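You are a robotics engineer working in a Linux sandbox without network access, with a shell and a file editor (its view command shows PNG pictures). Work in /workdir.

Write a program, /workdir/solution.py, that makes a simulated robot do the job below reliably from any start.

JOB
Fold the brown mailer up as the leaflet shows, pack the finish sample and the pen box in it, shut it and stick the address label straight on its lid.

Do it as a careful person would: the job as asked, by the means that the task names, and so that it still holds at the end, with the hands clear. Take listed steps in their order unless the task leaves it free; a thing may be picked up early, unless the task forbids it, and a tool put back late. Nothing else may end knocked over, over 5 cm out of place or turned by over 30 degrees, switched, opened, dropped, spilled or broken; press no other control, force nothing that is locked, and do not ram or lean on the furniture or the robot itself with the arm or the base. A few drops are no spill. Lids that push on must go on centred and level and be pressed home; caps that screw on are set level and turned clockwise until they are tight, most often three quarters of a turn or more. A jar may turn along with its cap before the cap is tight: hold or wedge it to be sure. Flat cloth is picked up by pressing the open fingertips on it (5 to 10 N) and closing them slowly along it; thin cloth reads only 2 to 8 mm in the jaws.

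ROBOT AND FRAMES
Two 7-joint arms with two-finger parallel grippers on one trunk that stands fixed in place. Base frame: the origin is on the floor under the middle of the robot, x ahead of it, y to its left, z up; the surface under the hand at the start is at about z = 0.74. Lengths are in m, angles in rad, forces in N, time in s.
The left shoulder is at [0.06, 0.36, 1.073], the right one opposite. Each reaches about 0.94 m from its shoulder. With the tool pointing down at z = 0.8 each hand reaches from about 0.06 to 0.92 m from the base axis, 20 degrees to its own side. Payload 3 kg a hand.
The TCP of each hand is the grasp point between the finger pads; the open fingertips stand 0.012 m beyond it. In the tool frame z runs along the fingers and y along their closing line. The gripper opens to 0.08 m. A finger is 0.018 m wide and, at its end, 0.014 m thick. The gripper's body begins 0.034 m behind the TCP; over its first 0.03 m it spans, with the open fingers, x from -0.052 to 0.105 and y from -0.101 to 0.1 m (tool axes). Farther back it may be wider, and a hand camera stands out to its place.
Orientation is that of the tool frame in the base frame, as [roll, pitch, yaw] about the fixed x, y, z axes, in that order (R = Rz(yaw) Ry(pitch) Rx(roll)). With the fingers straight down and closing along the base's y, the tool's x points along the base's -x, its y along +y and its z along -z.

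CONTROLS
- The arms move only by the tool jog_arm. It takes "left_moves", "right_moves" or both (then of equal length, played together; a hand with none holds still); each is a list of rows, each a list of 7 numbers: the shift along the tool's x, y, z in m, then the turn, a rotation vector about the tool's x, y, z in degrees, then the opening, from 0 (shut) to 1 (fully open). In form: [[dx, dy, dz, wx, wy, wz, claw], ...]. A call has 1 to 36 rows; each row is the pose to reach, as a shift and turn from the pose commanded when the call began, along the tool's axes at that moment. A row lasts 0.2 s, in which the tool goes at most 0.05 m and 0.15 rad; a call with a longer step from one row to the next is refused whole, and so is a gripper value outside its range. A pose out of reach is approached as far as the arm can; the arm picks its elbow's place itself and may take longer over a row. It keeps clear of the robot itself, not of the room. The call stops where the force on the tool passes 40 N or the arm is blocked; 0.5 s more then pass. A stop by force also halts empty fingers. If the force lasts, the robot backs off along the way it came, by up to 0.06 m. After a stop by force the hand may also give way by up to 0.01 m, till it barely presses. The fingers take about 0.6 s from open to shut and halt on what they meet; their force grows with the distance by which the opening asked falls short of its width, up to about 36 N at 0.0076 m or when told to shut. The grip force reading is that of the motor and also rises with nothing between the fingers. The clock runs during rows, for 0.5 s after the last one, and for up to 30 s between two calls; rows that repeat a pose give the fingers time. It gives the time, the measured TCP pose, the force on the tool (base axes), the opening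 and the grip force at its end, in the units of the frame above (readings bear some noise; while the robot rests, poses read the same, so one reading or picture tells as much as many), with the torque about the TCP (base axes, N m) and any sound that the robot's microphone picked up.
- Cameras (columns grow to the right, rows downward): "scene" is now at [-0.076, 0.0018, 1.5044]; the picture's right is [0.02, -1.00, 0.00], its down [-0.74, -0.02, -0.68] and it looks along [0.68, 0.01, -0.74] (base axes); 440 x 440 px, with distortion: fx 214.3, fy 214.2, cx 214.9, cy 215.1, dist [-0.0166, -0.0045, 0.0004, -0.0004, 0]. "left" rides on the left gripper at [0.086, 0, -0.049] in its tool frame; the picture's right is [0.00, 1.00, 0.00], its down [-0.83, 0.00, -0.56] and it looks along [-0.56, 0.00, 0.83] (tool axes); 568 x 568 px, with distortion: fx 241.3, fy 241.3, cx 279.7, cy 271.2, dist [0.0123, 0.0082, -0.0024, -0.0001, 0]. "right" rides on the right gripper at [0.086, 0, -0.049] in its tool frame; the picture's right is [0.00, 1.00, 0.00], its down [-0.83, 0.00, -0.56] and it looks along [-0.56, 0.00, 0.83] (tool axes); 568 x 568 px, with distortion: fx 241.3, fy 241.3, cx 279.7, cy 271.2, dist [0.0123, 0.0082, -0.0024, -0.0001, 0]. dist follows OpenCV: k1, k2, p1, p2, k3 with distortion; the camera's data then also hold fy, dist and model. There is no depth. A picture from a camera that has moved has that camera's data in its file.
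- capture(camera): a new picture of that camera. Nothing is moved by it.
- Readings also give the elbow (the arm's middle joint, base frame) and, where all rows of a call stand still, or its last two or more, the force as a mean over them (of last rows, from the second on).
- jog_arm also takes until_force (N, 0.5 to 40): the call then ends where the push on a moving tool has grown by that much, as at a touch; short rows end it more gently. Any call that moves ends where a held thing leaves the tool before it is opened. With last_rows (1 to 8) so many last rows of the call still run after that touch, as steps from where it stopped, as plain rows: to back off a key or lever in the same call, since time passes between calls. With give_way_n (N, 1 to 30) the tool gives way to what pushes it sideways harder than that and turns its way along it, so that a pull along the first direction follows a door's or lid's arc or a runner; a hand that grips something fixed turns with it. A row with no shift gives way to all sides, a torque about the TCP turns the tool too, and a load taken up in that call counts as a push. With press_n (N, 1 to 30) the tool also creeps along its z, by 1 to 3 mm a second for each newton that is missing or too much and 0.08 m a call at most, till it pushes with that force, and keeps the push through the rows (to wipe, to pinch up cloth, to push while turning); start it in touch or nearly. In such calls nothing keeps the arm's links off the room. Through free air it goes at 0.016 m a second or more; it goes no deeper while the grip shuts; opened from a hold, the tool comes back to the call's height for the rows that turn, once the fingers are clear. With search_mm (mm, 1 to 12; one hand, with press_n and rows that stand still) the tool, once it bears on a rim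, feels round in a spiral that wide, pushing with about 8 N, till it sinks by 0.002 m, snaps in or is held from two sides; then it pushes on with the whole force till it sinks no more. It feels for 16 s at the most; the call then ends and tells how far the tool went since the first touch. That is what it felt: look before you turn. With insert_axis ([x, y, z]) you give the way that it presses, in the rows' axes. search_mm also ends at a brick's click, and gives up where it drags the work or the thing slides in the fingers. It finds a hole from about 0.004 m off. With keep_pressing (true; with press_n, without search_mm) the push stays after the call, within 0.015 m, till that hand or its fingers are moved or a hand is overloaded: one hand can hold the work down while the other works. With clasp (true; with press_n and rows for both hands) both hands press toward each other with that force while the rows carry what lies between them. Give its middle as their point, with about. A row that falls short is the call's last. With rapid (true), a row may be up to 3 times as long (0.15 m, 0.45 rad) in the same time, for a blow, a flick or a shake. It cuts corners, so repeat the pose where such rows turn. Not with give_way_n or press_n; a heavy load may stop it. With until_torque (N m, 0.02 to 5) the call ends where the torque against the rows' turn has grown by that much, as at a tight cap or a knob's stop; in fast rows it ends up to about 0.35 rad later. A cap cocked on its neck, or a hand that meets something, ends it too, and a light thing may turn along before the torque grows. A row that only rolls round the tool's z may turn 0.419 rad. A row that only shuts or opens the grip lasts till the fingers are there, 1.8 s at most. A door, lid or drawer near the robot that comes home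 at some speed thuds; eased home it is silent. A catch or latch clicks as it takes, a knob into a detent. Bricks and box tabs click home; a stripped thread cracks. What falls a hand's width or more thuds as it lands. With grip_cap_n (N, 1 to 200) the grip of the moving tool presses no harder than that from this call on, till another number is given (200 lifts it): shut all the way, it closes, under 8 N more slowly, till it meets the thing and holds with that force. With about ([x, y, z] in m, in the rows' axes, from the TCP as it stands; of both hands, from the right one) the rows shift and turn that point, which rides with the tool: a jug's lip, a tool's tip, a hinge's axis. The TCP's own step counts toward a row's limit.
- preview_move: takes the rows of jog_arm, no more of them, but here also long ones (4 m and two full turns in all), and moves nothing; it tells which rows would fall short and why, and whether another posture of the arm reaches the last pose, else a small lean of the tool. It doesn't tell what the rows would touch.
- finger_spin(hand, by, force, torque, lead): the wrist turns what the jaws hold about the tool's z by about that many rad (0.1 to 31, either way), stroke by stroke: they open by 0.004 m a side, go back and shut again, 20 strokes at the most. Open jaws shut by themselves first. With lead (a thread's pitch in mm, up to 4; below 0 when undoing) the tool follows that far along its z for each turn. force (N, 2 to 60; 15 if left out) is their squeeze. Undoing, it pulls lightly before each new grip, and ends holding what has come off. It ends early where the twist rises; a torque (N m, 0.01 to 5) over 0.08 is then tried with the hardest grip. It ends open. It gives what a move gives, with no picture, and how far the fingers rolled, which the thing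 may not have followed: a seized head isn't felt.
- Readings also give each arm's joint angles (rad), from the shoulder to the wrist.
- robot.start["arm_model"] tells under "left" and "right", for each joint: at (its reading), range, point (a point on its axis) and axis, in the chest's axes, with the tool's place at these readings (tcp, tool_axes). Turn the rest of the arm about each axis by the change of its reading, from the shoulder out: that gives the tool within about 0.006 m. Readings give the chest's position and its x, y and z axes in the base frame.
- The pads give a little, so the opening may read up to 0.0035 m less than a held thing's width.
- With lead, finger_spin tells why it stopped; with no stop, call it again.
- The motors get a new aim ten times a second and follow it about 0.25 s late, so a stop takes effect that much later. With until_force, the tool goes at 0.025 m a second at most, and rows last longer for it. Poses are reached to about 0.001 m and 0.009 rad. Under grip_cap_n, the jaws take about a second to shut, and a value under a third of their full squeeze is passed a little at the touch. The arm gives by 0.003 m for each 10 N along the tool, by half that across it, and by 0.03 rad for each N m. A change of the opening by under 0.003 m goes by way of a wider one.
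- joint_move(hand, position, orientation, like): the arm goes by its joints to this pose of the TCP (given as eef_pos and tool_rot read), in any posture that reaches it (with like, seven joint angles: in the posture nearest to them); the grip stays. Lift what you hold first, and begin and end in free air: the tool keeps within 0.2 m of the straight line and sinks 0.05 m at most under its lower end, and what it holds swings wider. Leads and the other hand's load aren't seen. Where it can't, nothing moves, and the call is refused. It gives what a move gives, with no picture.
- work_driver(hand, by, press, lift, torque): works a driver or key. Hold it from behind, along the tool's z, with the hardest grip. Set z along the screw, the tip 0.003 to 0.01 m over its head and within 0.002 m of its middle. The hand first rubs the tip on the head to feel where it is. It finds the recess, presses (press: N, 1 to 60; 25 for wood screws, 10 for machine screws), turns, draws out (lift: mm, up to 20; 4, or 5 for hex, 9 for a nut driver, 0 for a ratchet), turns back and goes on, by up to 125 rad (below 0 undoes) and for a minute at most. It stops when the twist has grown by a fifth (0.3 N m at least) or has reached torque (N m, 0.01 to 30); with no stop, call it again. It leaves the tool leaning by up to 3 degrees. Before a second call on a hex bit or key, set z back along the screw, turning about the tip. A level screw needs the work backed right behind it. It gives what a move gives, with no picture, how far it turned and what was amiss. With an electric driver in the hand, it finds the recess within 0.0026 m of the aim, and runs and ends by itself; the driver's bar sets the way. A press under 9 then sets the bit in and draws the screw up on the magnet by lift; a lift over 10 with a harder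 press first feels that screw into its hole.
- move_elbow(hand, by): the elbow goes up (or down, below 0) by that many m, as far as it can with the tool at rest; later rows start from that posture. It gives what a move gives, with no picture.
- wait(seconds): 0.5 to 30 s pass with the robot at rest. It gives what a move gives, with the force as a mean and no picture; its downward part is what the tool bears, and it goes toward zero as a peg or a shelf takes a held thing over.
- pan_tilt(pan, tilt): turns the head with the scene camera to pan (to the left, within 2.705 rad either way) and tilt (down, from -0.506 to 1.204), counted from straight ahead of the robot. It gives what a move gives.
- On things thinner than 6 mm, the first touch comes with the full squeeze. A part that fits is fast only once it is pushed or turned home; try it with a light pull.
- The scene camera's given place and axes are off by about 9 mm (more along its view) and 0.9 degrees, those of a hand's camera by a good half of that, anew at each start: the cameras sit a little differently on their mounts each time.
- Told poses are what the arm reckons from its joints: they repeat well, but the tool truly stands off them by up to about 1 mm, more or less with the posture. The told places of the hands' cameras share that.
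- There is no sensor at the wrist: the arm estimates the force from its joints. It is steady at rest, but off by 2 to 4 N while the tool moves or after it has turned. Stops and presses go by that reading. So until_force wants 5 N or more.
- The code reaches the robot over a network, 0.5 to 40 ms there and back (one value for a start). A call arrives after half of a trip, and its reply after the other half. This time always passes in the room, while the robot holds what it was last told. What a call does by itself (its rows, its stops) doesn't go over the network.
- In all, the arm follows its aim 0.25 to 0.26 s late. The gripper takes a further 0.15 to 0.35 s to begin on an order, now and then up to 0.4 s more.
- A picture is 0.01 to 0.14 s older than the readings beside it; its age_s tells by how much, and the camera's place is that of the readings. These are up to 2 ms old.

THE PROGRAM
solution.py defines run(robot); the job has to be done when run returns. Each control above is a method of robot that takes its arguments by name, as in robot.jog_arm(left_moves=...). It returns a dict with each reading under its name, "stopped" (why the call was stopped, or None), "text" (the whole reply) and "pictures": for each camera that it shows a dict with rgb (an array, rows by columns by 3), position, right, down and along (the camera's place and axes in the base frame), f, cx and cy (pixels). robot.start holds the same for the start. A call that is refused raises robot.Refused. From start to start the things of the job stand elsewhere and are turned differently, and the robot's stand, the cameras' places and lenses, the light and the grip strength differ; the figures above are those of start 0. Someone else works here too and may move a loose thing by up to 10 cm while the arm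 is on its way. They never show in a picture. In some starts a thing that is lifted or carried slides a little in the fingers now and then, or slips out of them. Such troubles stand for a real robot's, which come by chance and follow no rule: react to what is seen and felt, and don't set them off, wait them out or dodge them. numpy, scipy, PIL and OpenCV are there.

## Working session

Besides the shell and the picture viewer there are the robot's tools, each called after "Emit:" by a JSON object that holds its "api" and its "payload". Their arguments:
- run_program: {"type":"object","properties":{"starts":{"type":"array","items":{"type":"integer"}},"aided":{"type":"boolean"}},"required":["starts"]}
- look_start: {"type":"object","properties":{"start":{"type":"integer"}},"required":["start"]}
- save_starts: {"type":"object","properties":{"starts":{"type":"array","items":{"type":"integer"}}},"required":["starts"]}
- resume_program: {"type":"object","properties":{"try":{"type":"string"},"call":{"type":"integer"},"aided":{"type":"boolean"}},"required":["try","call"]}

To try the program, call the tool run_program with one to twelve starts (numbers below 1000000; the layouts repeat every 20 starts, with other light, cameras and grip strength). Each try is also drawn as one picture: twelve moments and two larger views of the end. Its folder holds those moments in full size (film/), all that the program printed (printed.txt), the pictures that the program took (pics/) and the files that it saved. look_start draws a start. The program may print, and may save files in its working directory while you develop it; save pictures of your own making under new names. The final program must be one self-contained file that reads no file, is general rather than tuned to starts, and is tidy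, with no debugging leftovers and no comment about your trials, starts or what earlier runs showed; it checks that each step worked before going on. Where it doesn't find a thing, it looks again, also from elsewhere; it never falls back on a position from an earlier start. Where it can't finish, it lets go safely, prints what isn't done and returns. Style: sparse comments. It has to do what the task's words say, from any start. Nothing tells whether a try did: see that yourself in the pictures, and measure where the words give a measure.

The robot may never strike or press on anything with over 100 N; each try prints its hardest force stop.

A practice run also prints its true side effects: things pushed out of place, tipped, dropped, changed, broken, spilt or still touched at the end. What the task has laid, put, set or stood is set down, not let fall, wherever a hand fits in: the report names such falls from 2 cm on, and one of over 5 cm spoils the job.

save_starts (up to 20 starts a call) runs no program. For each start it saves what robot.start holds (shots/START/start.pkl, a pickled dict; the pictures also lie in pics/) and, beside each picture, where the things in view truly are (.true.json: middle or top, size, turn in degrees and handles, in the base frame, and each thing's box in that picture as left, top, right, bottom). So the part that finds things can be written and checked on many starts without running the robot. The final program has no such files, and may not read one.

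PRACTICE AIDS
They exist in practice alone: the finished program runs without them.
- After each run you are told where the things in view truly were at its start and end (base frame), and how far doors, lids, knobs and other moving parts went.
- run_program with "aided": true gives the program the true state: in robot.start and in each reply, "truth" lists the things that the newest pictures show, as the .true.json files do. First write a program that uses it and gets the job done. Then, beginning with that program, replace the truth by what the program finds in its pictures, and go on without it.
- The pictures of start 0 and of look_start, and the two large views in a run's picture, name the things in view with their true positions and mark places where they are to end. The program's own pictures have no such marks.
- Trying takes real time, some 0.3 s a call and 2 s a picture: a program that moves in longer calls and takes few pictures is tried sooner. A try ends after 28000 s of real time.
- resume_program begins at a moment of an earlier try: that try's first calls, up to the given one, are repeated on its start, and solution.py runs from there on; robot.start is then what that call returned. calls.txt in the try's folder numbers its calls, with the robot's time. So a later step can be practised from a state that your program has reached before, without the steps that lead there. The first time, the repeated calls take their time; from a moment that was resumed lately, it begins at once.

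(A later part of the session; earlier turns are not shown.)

Emit:
{"api": "run_program", "payload": {"starts": [16,19,3], "aided": true}}

```text
start 16: the program ran to its end; ended at 80 s after 60 calls; force stops 0; side effects: none; picture: runs/071_start16/film.png
truly, at the start (base frame, m): brown mailer middle [0.455, 0.114, 0.741], turned -66.0 degrees; finish sample middle [0.369, 0.372, 0.748], turned 56.0 degrees; brown mailer inside top [0.458, 0.116, 0.743], turned -66.0 degrees; pen box middle [0.522, 0.359, 0.748], turned -124.0 degrees; address label middle [0.426, -0.245, 0.815], turned -100.0 degrees; leaflet middle [0.815, 0.008, 0.873], turned -94.0 degrees; brown mailer left lid wing middle [0.563, 0.265, 0.741], turned to 0.0 degrees (shut 90.0, open 0.0); brown mailer left back ear middle [0.485, 0.24, 0.741], turned to 0.0 degrees (shut 90.0, open 0.0); brown mailer right inner wall middle [0.528, -0.048, 0.741], turned to -0.0 degrees (shut 90.0, open 0.0); brown mailer left inner wall middle [0.382, 0.276, 0.741], turned to -0.0 degrees (shut 90.0, open 0.0); brown mailer right back ear middle [0.569, 0.053, 0.741], turned to 0.0 degrees (shut 90.0, open 0.0); brown mailer right wall top middle [0.514, -0.019, 0.741], turned to -0.0 degrees (shut 90.0, open 0.0); brown mailer right lid wing middle [0.64, 0.094, 0.741], turned to 0.0 degrees (shut 90.0, open 0.0); brown mailer left wall top middle [0.395, 0.247, 0.741], turned to -0.0 degrees (shut 90.0, open 0.0); brown mailer right outer wall middle [0.501, 0.011, 0.741], turned to -0.0 degrees (shut 90.0, open 0.0); brown mailer left outer wall middle [0.408, 0.217, 0.741], turned to -0.0 degrees (shut 90.0, open 0.0)
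truly, at the end (base frame, m): brown mailer middle [0.455, 0.114, 0.741], turned -66.0 degrees; finish sample middle [0.584, 0.466, 0.748], turned 0.0 degrees; brown mailer inside top [0.458, 0.116, 0.743], turned -66.0 degrees; pen box middle [0.605, 0.467, 0.765], turned -90.0 degrees; address label middle [0.426, -0.245, 0.815], turned -100.0 degrees; label feeder middle [0.469, -0.252, 0.777], turned -100.0 degrees; brown mailer right inner wall middle [0.528, -0.048, 0.741], turned to -0.0 degrees (shut 90.0, open 0.0); brown mailer right wall top middle [0.514, -0.019, 0.741], turned to -0.0 degrees (shut 90.0, open 0.0); brown mailer right back ear middle [0.569, 0.053, 0.741], turned to 0.0 degrees (shut 90.0, open 0.0); brown mailer back wall middle [0.529, 0.147, 0.741], turned to -0.0 degrees (shut 90.0, open 0.0); brown mailer right outer wall middle [0.501, 0.011, 0.741], turned to -0.0 degrees (shut 90.0, open 0.0); brown mailer right front ear middle [0.424, -0.012, 0.741], turned to -0.0 degrees (shut 90.0, open 0.0); brown mailer right lid wing middle [0.64, 0.094, 0.741], turned to 0.0 degrees (shut 90.0, open 0.0); brown mailer lid middle [0.601, 0.18, 0.741], turned to -0.0 degrees (shut 90.0, open 0.0); brown mailer front wall middle [0.381, 0.081, 0.741], turned to 0.0 degrees (shut 90.0, open 0.0); brown mailer left back ear middle [0.485, 0.24, 0.741], turned to 0.0 degrees (shut 90.0, open 0.0)
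truly, parts that move: brown mailer left lid wing turns from 90 (shut) to 0 (open) degrees: 0 at the start, 0 to 0 on the way, 0 at the end; brown mailer left back ear turns from 90 (shut) to 0 (open) degrees: 0 at the start, 0 to 0 on the way, 0 at the end; brown mailer right inner wall turns from 90 (shut) to 0 (open) degrees: -0 at the start, -0 to -0 on the way, -0 at the end; brown mailer left inner wall turns from 90 (shut) to 0 (open) degrees: -0 at the start, -0 to -0 on the way, -0 at the end; brown mailer right back ear turns from 90 (shut) to 0 (open) degrees: 0 at the start, 0 to 0 on the way, 0 at the end; brown mailer right wall top turns from 90 (shut) to 0 (open) degrees: -0 at the start, -0 to -0 on the way, -0 at the end; brown mailer right lid wing turns from 90 (shut) to 0 (open) degrees: 0 at the start, 0 to 0 on the way, 0 at the end; brown mailer left wall top turns from 90 (shut) to 0 (open) degrees: -0 at the start, -0 to -0 on the way, -0 at the end
== s0 t=0.0
survey 0.98 [-15.5, -25.5, -0.1, 2.2, -3.2, 9.3, -0.2, -0.4, -0.3, 0.0, -0.7, 2.4, -1.4, 6.4, 0.2, 0.3, -0.1, -0.0, -0.8]
== s1 t=8.2
address label 0.51 0.86 (425 -244 -99) err -0.9 0.9 0.6
finish sample 0.76 0.99 (369 373 -124) err 0.0 1.0 -0.1
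pen box 1.05 0.99 (522 360 -125) err 0.2 0.7 -0.7
carried t=25 M(455 114 1) -66/0  l(0 1 1|25.1) r(0 0 -2|79.9)
finish sample 0.75 0.99 (369 373 -124) err -0.1 1.3 -0.1
carried t=39 M(455 114 1) -66/0  l(0 0 0|53.1) r(0 -1 -2|79.9)
finish sample 0.90 0.99 (585 466 -180) err 0.5 0.4 0.0
pen box 1.17 0.99 (585 316 -180) err -0.4 0.3 0.2
carried t=54 M(455 114 1) -66/0  l(0 -2 2|25.1) r(-2 -1 -3|79.9)
finish sample 0.56 0.56 (547 466 -180) err -36.9 0.3 -0.1
finish sample 0.61 0.55 (547 467 -180) err -36.5 0.5 0.2
finish sample 0.58 0.56 (547 466 -180) err -37.1 -0.0 -0.4
finish sample 0.58 0.56 (547 466 -180) err -36.7 0.2 -0.4
FAILED the finish sample was not found

start 19: the program ran to its end; ended at 83 s after 58 calls; force stops 0; side effects: none; picture: runs/071_start19/film.png
truly, at the start (base frame, m): brown mailer middle [0.569, -0.123, 0.741], turned 18.0 degrees; finish sample middle [0.577, 0.19, 0.748], turned -26.0 degrees; brown mailer inside top [0.568, -0.119, 0.743], turned 18.0 degrees; pen box middle [0.731, 0.111, 0.748], turned -107.0 degrees; address label middle [0.599, -0.408, 0.815], turned -67.0 degrees; brown mailer right lid wing middle [0.607, 0.059, 0.741], turned to 0.0 degrees (shut 90.0, open 0.0); brown mailer tuck flap middle [0.495, 0.101, 0.741], turned to -0.0 degrees (shut 90.0, open 0.0); brown mailer lid middle [0.519, 0.029, 0.741], turned to -0.0 degrees (shut 90.0, open 0.0); brown mailer right back ear middle [0.641, -0.015, 0.741], turned to 0.0 degrees (shut 90.0, open 0.0); label feeder middle [0.639, -0.391, 0.777], turned -67.0 degrees; brown mailer back wall middle [0.543, -0.046, 0.741], turned to -0.0 degrees (shut 90.0, open 0.0); brown mailer left lid wing middle [0.43, 0.0, 0.741], turned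 to 0.0 degrees (shut 90.0, open 0.0); brown mailer right outer wall middle [0.676, -0.088, 0.741], turned to -0.0 degrees (shut 90.0, open 0.0); leaflet middle [0.881, -0.007, 0.873], turned -91.0 degrees; brown mailer right wall top middle [0.707, -0.077, 0.741], turned to -0.0 degrees (shut 90.0, open 0.0); brown mailer right inner wall middle [0.738, -0.067, 0.741], turned to -0.0 degrees (shut 90.0, open 0.0)
truly, at the end (base frame, m): brown mailer middle [0.562, -0.122, 0.742], turned 23.0 degrees; finish sample middle [0.665, 0.465, 0.748], turned 0.0 degrees; brown mailer inside top [0.561, -0.118, 0.743], turned 23.0 degrees; pen box middle [0.685, 0.465, 0.765], turned -90.0 degrees; address label middle [0.599, -0.408, 0.815], turned -67.0 degrees; label feeder middle [0.639, -0.391, 0.777], turned -67.0 degrees; brown mailer left front ear middle [0.499, -0.235, 0.742], turned to 0.0 degrees (shut 90.0, open 0.0); brown mailer front wall middle [0.593, -0.196, 0.741], turned to 0.0 degrees (shut 90.0, open 0.0); brown mailer right front ear middle [0.688, -0.156, 0.742], turned to 0.0 degrees (shut 90.0, open 0.0); brown mailer left outer wall middle [0.458, -0.165, 0.742], turned to 0.0 degrees (shut 90.0, open 0.0); brown mailer left wall top middle [0.428, -0.178, 0.742], turned to -0.0 degrees (shut 90.0, open 0.0); brown mailer left inner wall middle [0.398, -0.19, 0.742], turned to -0.0 degrees (shut 90.0, open 0.0); painted swatch middle [0.965, 0.42, 0.749], turned -109.0 degrees; brown mailer right outer wall middle [0.667, -0.078, 0.742], turned to 0.0 degrees (shut 90.0, open 0.0); brown mailer right wall top middle [0.697, -0.065, 0.742], turned to -0.0 degrees (shut 90.0, open 0.0); brown mailer left back ear middle [0.437, -0.088, 0.742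], turned to 0.0 degrees (shut 90.0, open 0.0)
truly, parts that move: brown mailer right lid wing turns from 90 (shut) to 0 (open) degrees: 0 at the start, 0 to 0 on the way, -0 at the end; brown mailer tuck flap turns from 90 (shut) to 0 (open) degrees: -0 at the start, -0 to -0 on the way, -0 at the end; brown mailer lid turns from 90 (shut) to 0 (open) degrees: -0 at the start, -0 to -0 on the way, 0 at the end; brown mailer right back ear turns from 90 (shut) to 0 (open) degrees: 0 at the start, 0 to 0 on the way, 0 at the end; brown mailer back wall turns from 90 (shut) to 0 (open) degrees: -0 at the start, -0 to -0 on the way, -0 at the end; brown mailer left lid wing turns from 90 (shut) to 0 (open) degrees: 0 at the start, 0 to 0 on the way, 0 at the end; brown mailer right outer wall turns from 90 (shut) to 0 (open) degrees: -0 at the start, -0 to -0 on the way, 0 at the end; brown mailer right wall top turns from 90 (shut) to 0 (open) degrees: -0 at the start, -0 to -0 on the way, -0 at the end
== s0 t=0.0
survey 0.98 [17.6, -5.2, 0.3, -1.4, 1.0, 4.7, 0.3, 0.3, 0.3, 0.0, -0.7, 1.3, 1.5, -8.6, 0.2, -0.2, 0.1, 0.1, -0.7]
== s1 t=8.3
address label 0.59 0.98 (600 -407 -67) err 1.1 0.9 0.1
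finish sample 0.76 0.99 (577 189 -25) err -0.1 -0.7 0.6
carried t=25 M(569 -123 1) 18/0  l(-1 0 -2|53.4) r(3 2 1|80.0)
finish sample 0.88 0.99 (665 465 -180) err -0.4 0.4 -0.3
pen box 1.11 0.99 (731 113 -107) err 0.2 2.3 -0.3
pen box 1.04 0.99 (642 112 -106) err -0.6 0.2 0.6
pen box 1.02 0.99 (643 112 -107) err -0.3 0.2 0.4
carried t=57 M(562 -122 2) 23/0  l(-2 1 -5|25.3) r(2 1 1|80.0)
finish sample 0.50 0.38 (654 465 -1) err -11.2 0.2 -1.0
finish sample 0.59 0.51 (629 465 -182) err -36.5 0.1 -1.6
finish sample 0.60 0.54 (629 466 -180) err -36.4 0.8 -0.1
finish sample 0.58 0.55 (646 484 -90) err -18.8 19.1 -89.9
FAILED the finish sample was not found

start 3: the program ran to its end; ended at 87 s after 58 calls; force stops 0; side effects: none; picture: runs/071_start3/film.png
truly, at the start (base frame, m): brown mailer middle [0.578, 0.047, 0.741], turned 73.0 degrees; finish sample middle [0.655, 0.292, 0.748], turned -96.0 degrees; brown mailer inside top [0.574, 0.048, 0.743], turned 73.0 degrees; pen box middle [0.418, 0.286, 0.748], turned -141.0 degrees; address label middle [0.437, -0.31, 0.815], turned -84.0 degrees; brown mailer left inner wall middle [0.526, -0.123, 0.741], turned to -0.0 degrees (shut 90.0, open 0.0); brown mailer left wall top middle [0.536, -0.093, 0.741], turned to -0.0 degrees (shut 90.0, open 0.0); brown mailer left outer wall middle [0.545, -0.061, 0.741], turned to -0.0 degrees (shut 90.0, open 0.0); brown mailer left back ear middle [0.472, -0.028, 0.741], turned to 0.0 degrees (shut 90.0, open 0.0); brown mailer right lid wing middle [0.451, 0.183, 0.741], turned to 0.0 degrees (shut 90.0, open 0.0); brown mailer left front ear middle [0.624, -0.074, 0.741], turned to -0.0 degrees (shut 90.0, open 0.0); brown mailer right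 back ear middle [0.532, 0.168, 0.741], turned to 0.0 degrees (shut 90.0, open 0.0); label feeder middle [0.479, -0.305, 0.777], turned -84.0 degrees; brown mailer left lid wing middle [0.397, 0.004, 0.741], turned to 0.0 degrees (shut 90.0, open 0.0); brown mailer lid middle [0.424, 0.094, 0.741], turned to -0.0 degrees (shut 90.0, open 0.0); brown mailer back wall middle [0.5, 0.071, 0.741], turned to -0.0 degrees (shut 90.0, open 0.0)
truly, at the end (base frame, m): brown mailer middle [0.575, 0.043, 0.741], turned 74.0 degrees; finish sample middle [0.614, 0.464, 0.748], turned -180.0 degrees; brown mailer inside top [0.571, 0.044, 0.743], turned 74.0 degrees; pen box middle [0.633, 0.465, 0.765], turned -90.0 degrees; address label middle [0.437, -0.31, 0.815], turned -84.0 degrees; label feeder middle [0.479, -0.305, 0.777], turned -84.0 degrees; brown mailer left inner wall middle [0.526, -0.128, 0.742], turned to -0.0 degrees (shut 90.0, open 0.0); brown mailer left wall top middle [0.535, -0.098, 0.741], turned to -0.0 degrees (shut 90.0, open 0.0); brown mailer back wall middle [0.497, 0.065, 0.741], turned to 0.0 degrees (shut 90.0, open 0.0); brown mailer right back ear middle [0.527, 0.163, 0.742], turned to 0.0 degrees (shut 90.0, open 0.0); brown mailer lid middle [0.421, 0.087, 0.742], turned to 0.0 degrees (shut 90.0, open 0.0); brown mailer left outer wall middle [0.544, -0.066, 0.741], turned to 0.0 degrees (shut 90.0, open 0.0); brown mailer right outer wall middle [0.606, 0.151, 0.742], turned to -0.0 degrees (shut 90.0, open 0.0); brown mailer right lid wing middle [0.446, 0.177, 0.742], turned to -0.0 degrees (shut 90.0, open 0.0); brown mailer left back ear middle [0.47, -0.034, 0.741], turned to 0.0 degrees (shut 90.0, open 0.0); brown mailer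 left front ear middle [0.623, -0.078, 0.742], turned to 0.0 degrees (shut 90.0, open 0.0)
truly, parts that move: brown mailer left inner wall turns from 90 (shut) to 0 (open) degrees: -0 at the start, -0 to -0 on the way, -0 at the end; brown mailer left wall top turns from 90 (shut) to 0 (open) degrees: -0 at the start, -0 to -0 on the way, -0 at the end; brown mailer left outer wall turns from 90 (shut) to 0 (open) degrees: -0 at the start, -0 to -0 on the way, 0 at the end; brown mailer left back ear turns from 90 (shut) to 0 (open) degrees: 0 at the start, 0 to 0 on the way, 0 at the end; brown mailer right lid wing turns from 90 (shut) to 0 (open) degrees: 0 at the start, 0 to 0 on the way, -0 at the end; brown mailer left front ear turns from 90 (shut) to 0 (open) degrees: -0 at the start, -0 to -0 on the way, 0 at the end; brown mailer right back ear turns from 90 (shut) to 0 (open) degrees: 0 at the start, 0 to 0 on the way, 0 at the end; brown mailer left lid wing turns from 90 (shut) to 0 (open) degrees: 0 at the start, 0 to 0 on the way, -0 at the end
== s0 t=0.0
survey 0.97 [8.5, -8.1, 1.0, 0.6, -6.3, 0.7, 0.4, 0.1, -0.2, -0.1, -0.4, 1.1, -1.3, 6.1, 0.2, -0.3, -0.2, 0.1, -0.1]
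== s1 t=8.6
address label 0.55 0.99 (436 -309 -84) err -1.1 0.9 -0.2
finish sample 0.86 0.99 (656 294 -96) err 0.6 2.0 -0.4
finish sample 0.90 0.99 (610 301 -91) err 0.4 1.9 -0.5
finish sample 0.91 0.99 (610 301 -90) err 0.1 1.8 -0.5
carried t=40 M(575 43 1) 74/0  l(-1 0 0|53.2) r(-1 0 2|80.1)
finish sample 0.90 0.99 (613 466 -180) err -1.1 1.5 0.4
pen box 0.96 0.99 (418 286 -141) err 0.1 0.5 0.3
carried t=56 M(575 43 1) 74/0  l(-2 -4 -1|25.2) r(-1 0 2|80.1)
finish sample 0.54 0.26 (595 458 -90) err -19.5 -6.0 89.8
finish sample 0.60 0.22 (593 465 -89) err -21.1 0.5 -89.4
finish sample 0.60 0.46 (593 449 -89) err -20.8 -15.3 -89.5
finish sample 0.60 0.37 (588 464 -182) err -26.2 0.2 -2.5
FAILED the finish sample was not found
```

```bash
cd /workdir; for r in 061 062 063 064 065; do echo "--$r"; grep -E "^(==|bfree|taken|carried|free|off|seated|packed|creased|roof|shut|pinch|rolled|z1)" runs/${r}_*/printed.txt | cut -c1-150; done
```

```text
--061
shut t=95 M(3 6 1) 0/0 BW=1 FW=70 L=6 TF=46 l(3 3 0|2.6) r(0 0 -1|60.1)
bfree t=135 M(0 -1 2) 1/0 BW=78 l(-1 -2 2|50.2) r(2 -2 19|58.1)e(-1 1 8/0)
taken t=151 M(0 0 2) 0/0 FW=87 ROW=0 l(-2 -3 2|0.0) r(1 -2 1|2.6)
carried t=153 M(0 1 2) 0/0  l(-1 -4 1|0.0) r(2 1 0|2.6)
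pinch t=164 M(0 1 2) -1/0 LFE=172 l(-1 -7 4|4.0) r(0 1 0|2.6) SINGl[-1.2,1.0,1.1,2.7,0.5,0.1,0.8]
free t=167 M(0 0 2) 0/0 LFE=95 l(-1 -6 4|72.3) r(1 1 -1|2.6)
pinch t=175 M(0 0 2) 0/0 LBE=172 LLW=3 L=11 l(-3 -4 4|4.0) r(3 0 -1|2.6)
free t=180 M(-1 0 2) 0/0 BW=81 LBE? l(-2 -4 4|71.9) r(1 0 0|2.6)
off t=194 M(1 0 2) 0/0 LBE=88 LIW=26 LOW=46 LWT=33 l(-1 -4 5|0.0) r(0 1 0|2.6)
rolled t=199 M(-1 0 2) 0/0 BW=76 FW=87 LFE=92 LIW=98 LLW=1 LOW=89 LWT=58 l(0 -4 4|27.7) r(0 0 0|2.6)
pinch t=201 M(-4 0 6) 0/3 BW=77 FW=87 LFE=90 LIW=113 LWT=56 l(5 -4 -2|15.2) r(-2 1 2|2.6)
pinch t=217 M(-3 -1 7) 2/4 RFE=172 l(-4 -3 2|9.2)e(-2 1 -0/1) r(6 -1 -7|3.6)
free t=220 M(-1 -3 9) 0/4 LIW=119 RFE=94 l(-3 -4 4|8.9) r(1 -1 -8|71.6)
pinch t=227 M(-3 0 8) -1/4 RBE=172 l(-4 -3 -1|9.2) r(5 1 -4|4.0)e(2 1 1/1)
z17.5 t=231 M(-1 0 4) -1/1 BW=87 LIW=109 LWT=71 FW? l(-1 -1 5|9.2) r(4 -1 -8|3.6)
seated t=234 M(-3 3 4) -3/1 LFE=87 LIW=72 LOW=52 LWT=37 l(0 -1 0|36.3) r(3 0 -7|3.6)
--062
== s2 t=135.3
taken t=156 M(0 1 2) 0/0 BW=78 FW=87 L=5 l(-3 -2 1|0.0) r(2 1 0|2.6)
carried t=158 M(0 1 2) 0/0  l(-2 -3 1|0.0) r(1 0 0|2.6)
== s3 t=158.2
pinch t=172 M(0 0 2) -1/0 LFE=172 l(-2 -5 4|4.0) r(1 0 0|2.6) SINGl[-1.3,1.2,0.9,2.7,-0.8,0.1,1.7]
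free t=175 M(0 0 2) 0/0 LFE=95 l(-1 -6 3|72.3) r(1 1 -1|2.6)
pinch t=184 M(0 0 2) 0/0 BW=87 LBE=172 LLW=2 L=11 l(-3 -4 4|4.0) r(4 1 0|2.6)
free t=188 M(0 0 2) 0/0 BW=81 LBE? l(-2 -6 3|71.9) r(1 1 0|2.6)
off t=203 M(0 0 2) 0/0 LBE=88 LIW=25 LOW=46 LWT=33 l(-3 -4 4|0.0) r(1 1 1|2.6)
== s4 t=203.3
rolled t=208 M(-1 0 2) 0/0 BW=76 FW=87 LFE=92 LIW=96 LOW=89 LWT=61 l(2 -4 4|28.7) r(-1 2 -1|2.6)
shut t=212 M(-4 0 6) 0/3 BW=77 FW=87 LBE=90 LFE=90 LIW=115 LWT=56 l(2 -1 -1|13.5) r(-1 1 1|2.6)
pinch t=214 M(-2 0 3) 0/1 BW=78 FW=87 LIW=122 l(0 -2 2|9.6) r(1 2 -1|2.6)
pinch t=230 M(-2 1 4) 1/1 RFE=172 l(-3 -2 1|8.9) r(5 -1 -8|3.6)
free t=233 M(-1 0 4) 0/1 BW=80 RFE=94 l(0 -3 0|8.9) r(2 1 -8|71.6)
pinch t=240 M(-1 -1 4) -1/2 RBE=172 l(-4 -4 0|8.9) r(5 3 -4|4.0)e(2 0 1/1)
== s5 t=240.3
z16.0 t=244 M(0 0 3) -1/1 BW=87 FW=85 LIW=94 LWT=86 l(-1 -1 2|9.2) r(2 -1 -7|4.0) heard: click
seated t=246 M(-1 3 3) -3/1 LIW=95 LOW=90 LWT=84 l(3 2 -1|36.3) r(2 -1 -7|3.6)
== s6 t=246.5
taken t=256 M(-1 -1 3) -2/1 FW=87 l(5 1 1|2.6) r(-2 0 -8|3.6)
free t=261 M(-4 1 3) 0/1  RBE? l(1 2 -1|2.6) r(2 0 -8|71.6)
carried t=263 M(-3 1 3) 0/1  l(2 2 2|2.6) r(2 1 -9|71.6)
off t=278 M(-1 0 2) 0/0 RFE=89 RIW=12 ROW=46 RWT=47 l(2 3 0|2.6) r(1 -1 -4|0.0)
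rolled t=283 M(0 0 2) 0/0 FW=87 RBE=89 RIW=57 ROW=89 RWT=98 BW? l(3 3 0|2.6) r(-1 1 -2|28.7)e(-1 2 -0/1)
shut t=286 M(2 0 6) 0/3 FW=87 RIW=108 RWT=70 BW? l(2 1 2|2.6) r(2 1 -7|10.2)e(0 2 -1/1)
pinch t=290 M(-1 0 2) 0/0 FW=87 RIW=105 RWT=75 BW? l(2 2 -1|2.6) r(0 0 4|9.2)
z15.8 t=292 M(-1 0 2) 0/0 FW=87 RIW=90 RWT=90 BW? l(2 4 -2|2.6) r(6 -4 29|9.2)e(-1 2 14/0) heard: click
seated t=295 M(-1 0 2) 0/0 RIW=89 ROW=90 RWT=90 l(2 2 -2|2.6) r(0 0 -1|36.3)
--063
== s7 t=295.3
carried t=299 M(1 0 2) 0/0 BW=88 FW=87 LBE=89 LFE=89 LIW=95 LOW=90 LWT=84 L=6 RFE=89 RIW=89 l(1 3 0|2.6) r(0 1 -1|36.3)
packed t=336 M(0 0 1) 0/0  l(2 0 -1|67.3) r(-1 0 0|36.3)
== s8 t=336.1
creased t=369 M(-1 -1 1) 0/0 LLW=40 RLW=40 l(2 1 -1|29.7) r(-1 -1 2|29.7)
== s9 t=369.4
pinch t=379 M(1 9 1) 1/0 LLW=117 RLW=116 l(-35 -2 4|0.0)e(-18 3 1/1) r(34 0 -3|0.0)e(18 6 -0/1)
free t=383 M(27 10 2) 4/0 LLW=73 L=6 RLW=64 l(-2 -2 2|0.0) r(-2 -1 -5|34.7)
== s10 t=382.7
--064
== s9 t=369.4
pinch t=381 M(0 -3 4) 0/2 LBE=89 LLW=172 L=6 RLW=172 l(-4 -4 5|4.0)e(-2 0 0/1) r(3 -1 -5|4.0)e(3 0 0/1)
free t=385 M(5 3 2) 3/0 L=4 RLW=95 l(-1 -3 6|4.0) r(-2 -1 -5|34.0)
== s10 t=384.7
roof t=398 M(2 4 1) 2/0 TF=116 l(-2 -6 3|4.0) r(1 3 9|37.0)e(0 2 3/1)
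--065
== s10 t=384.7
roof t=398 M(1 7 1) 3/0 FW=87 TF=106 l(-1 -3 2|4.0) r(-2 1 8|45.2)e(0 1 2/0)
free t=402 M(2 7 1) 3/0 LLW=103 l(1 2 2|34.0) r(1 -2 7|45.5)
== s11 t=401.9
shut t=416 M(2 -2 1) 0/0  l(-1 -1 1|34.0) r(0 0 1|70.3)e(2 0 -1/1)
```

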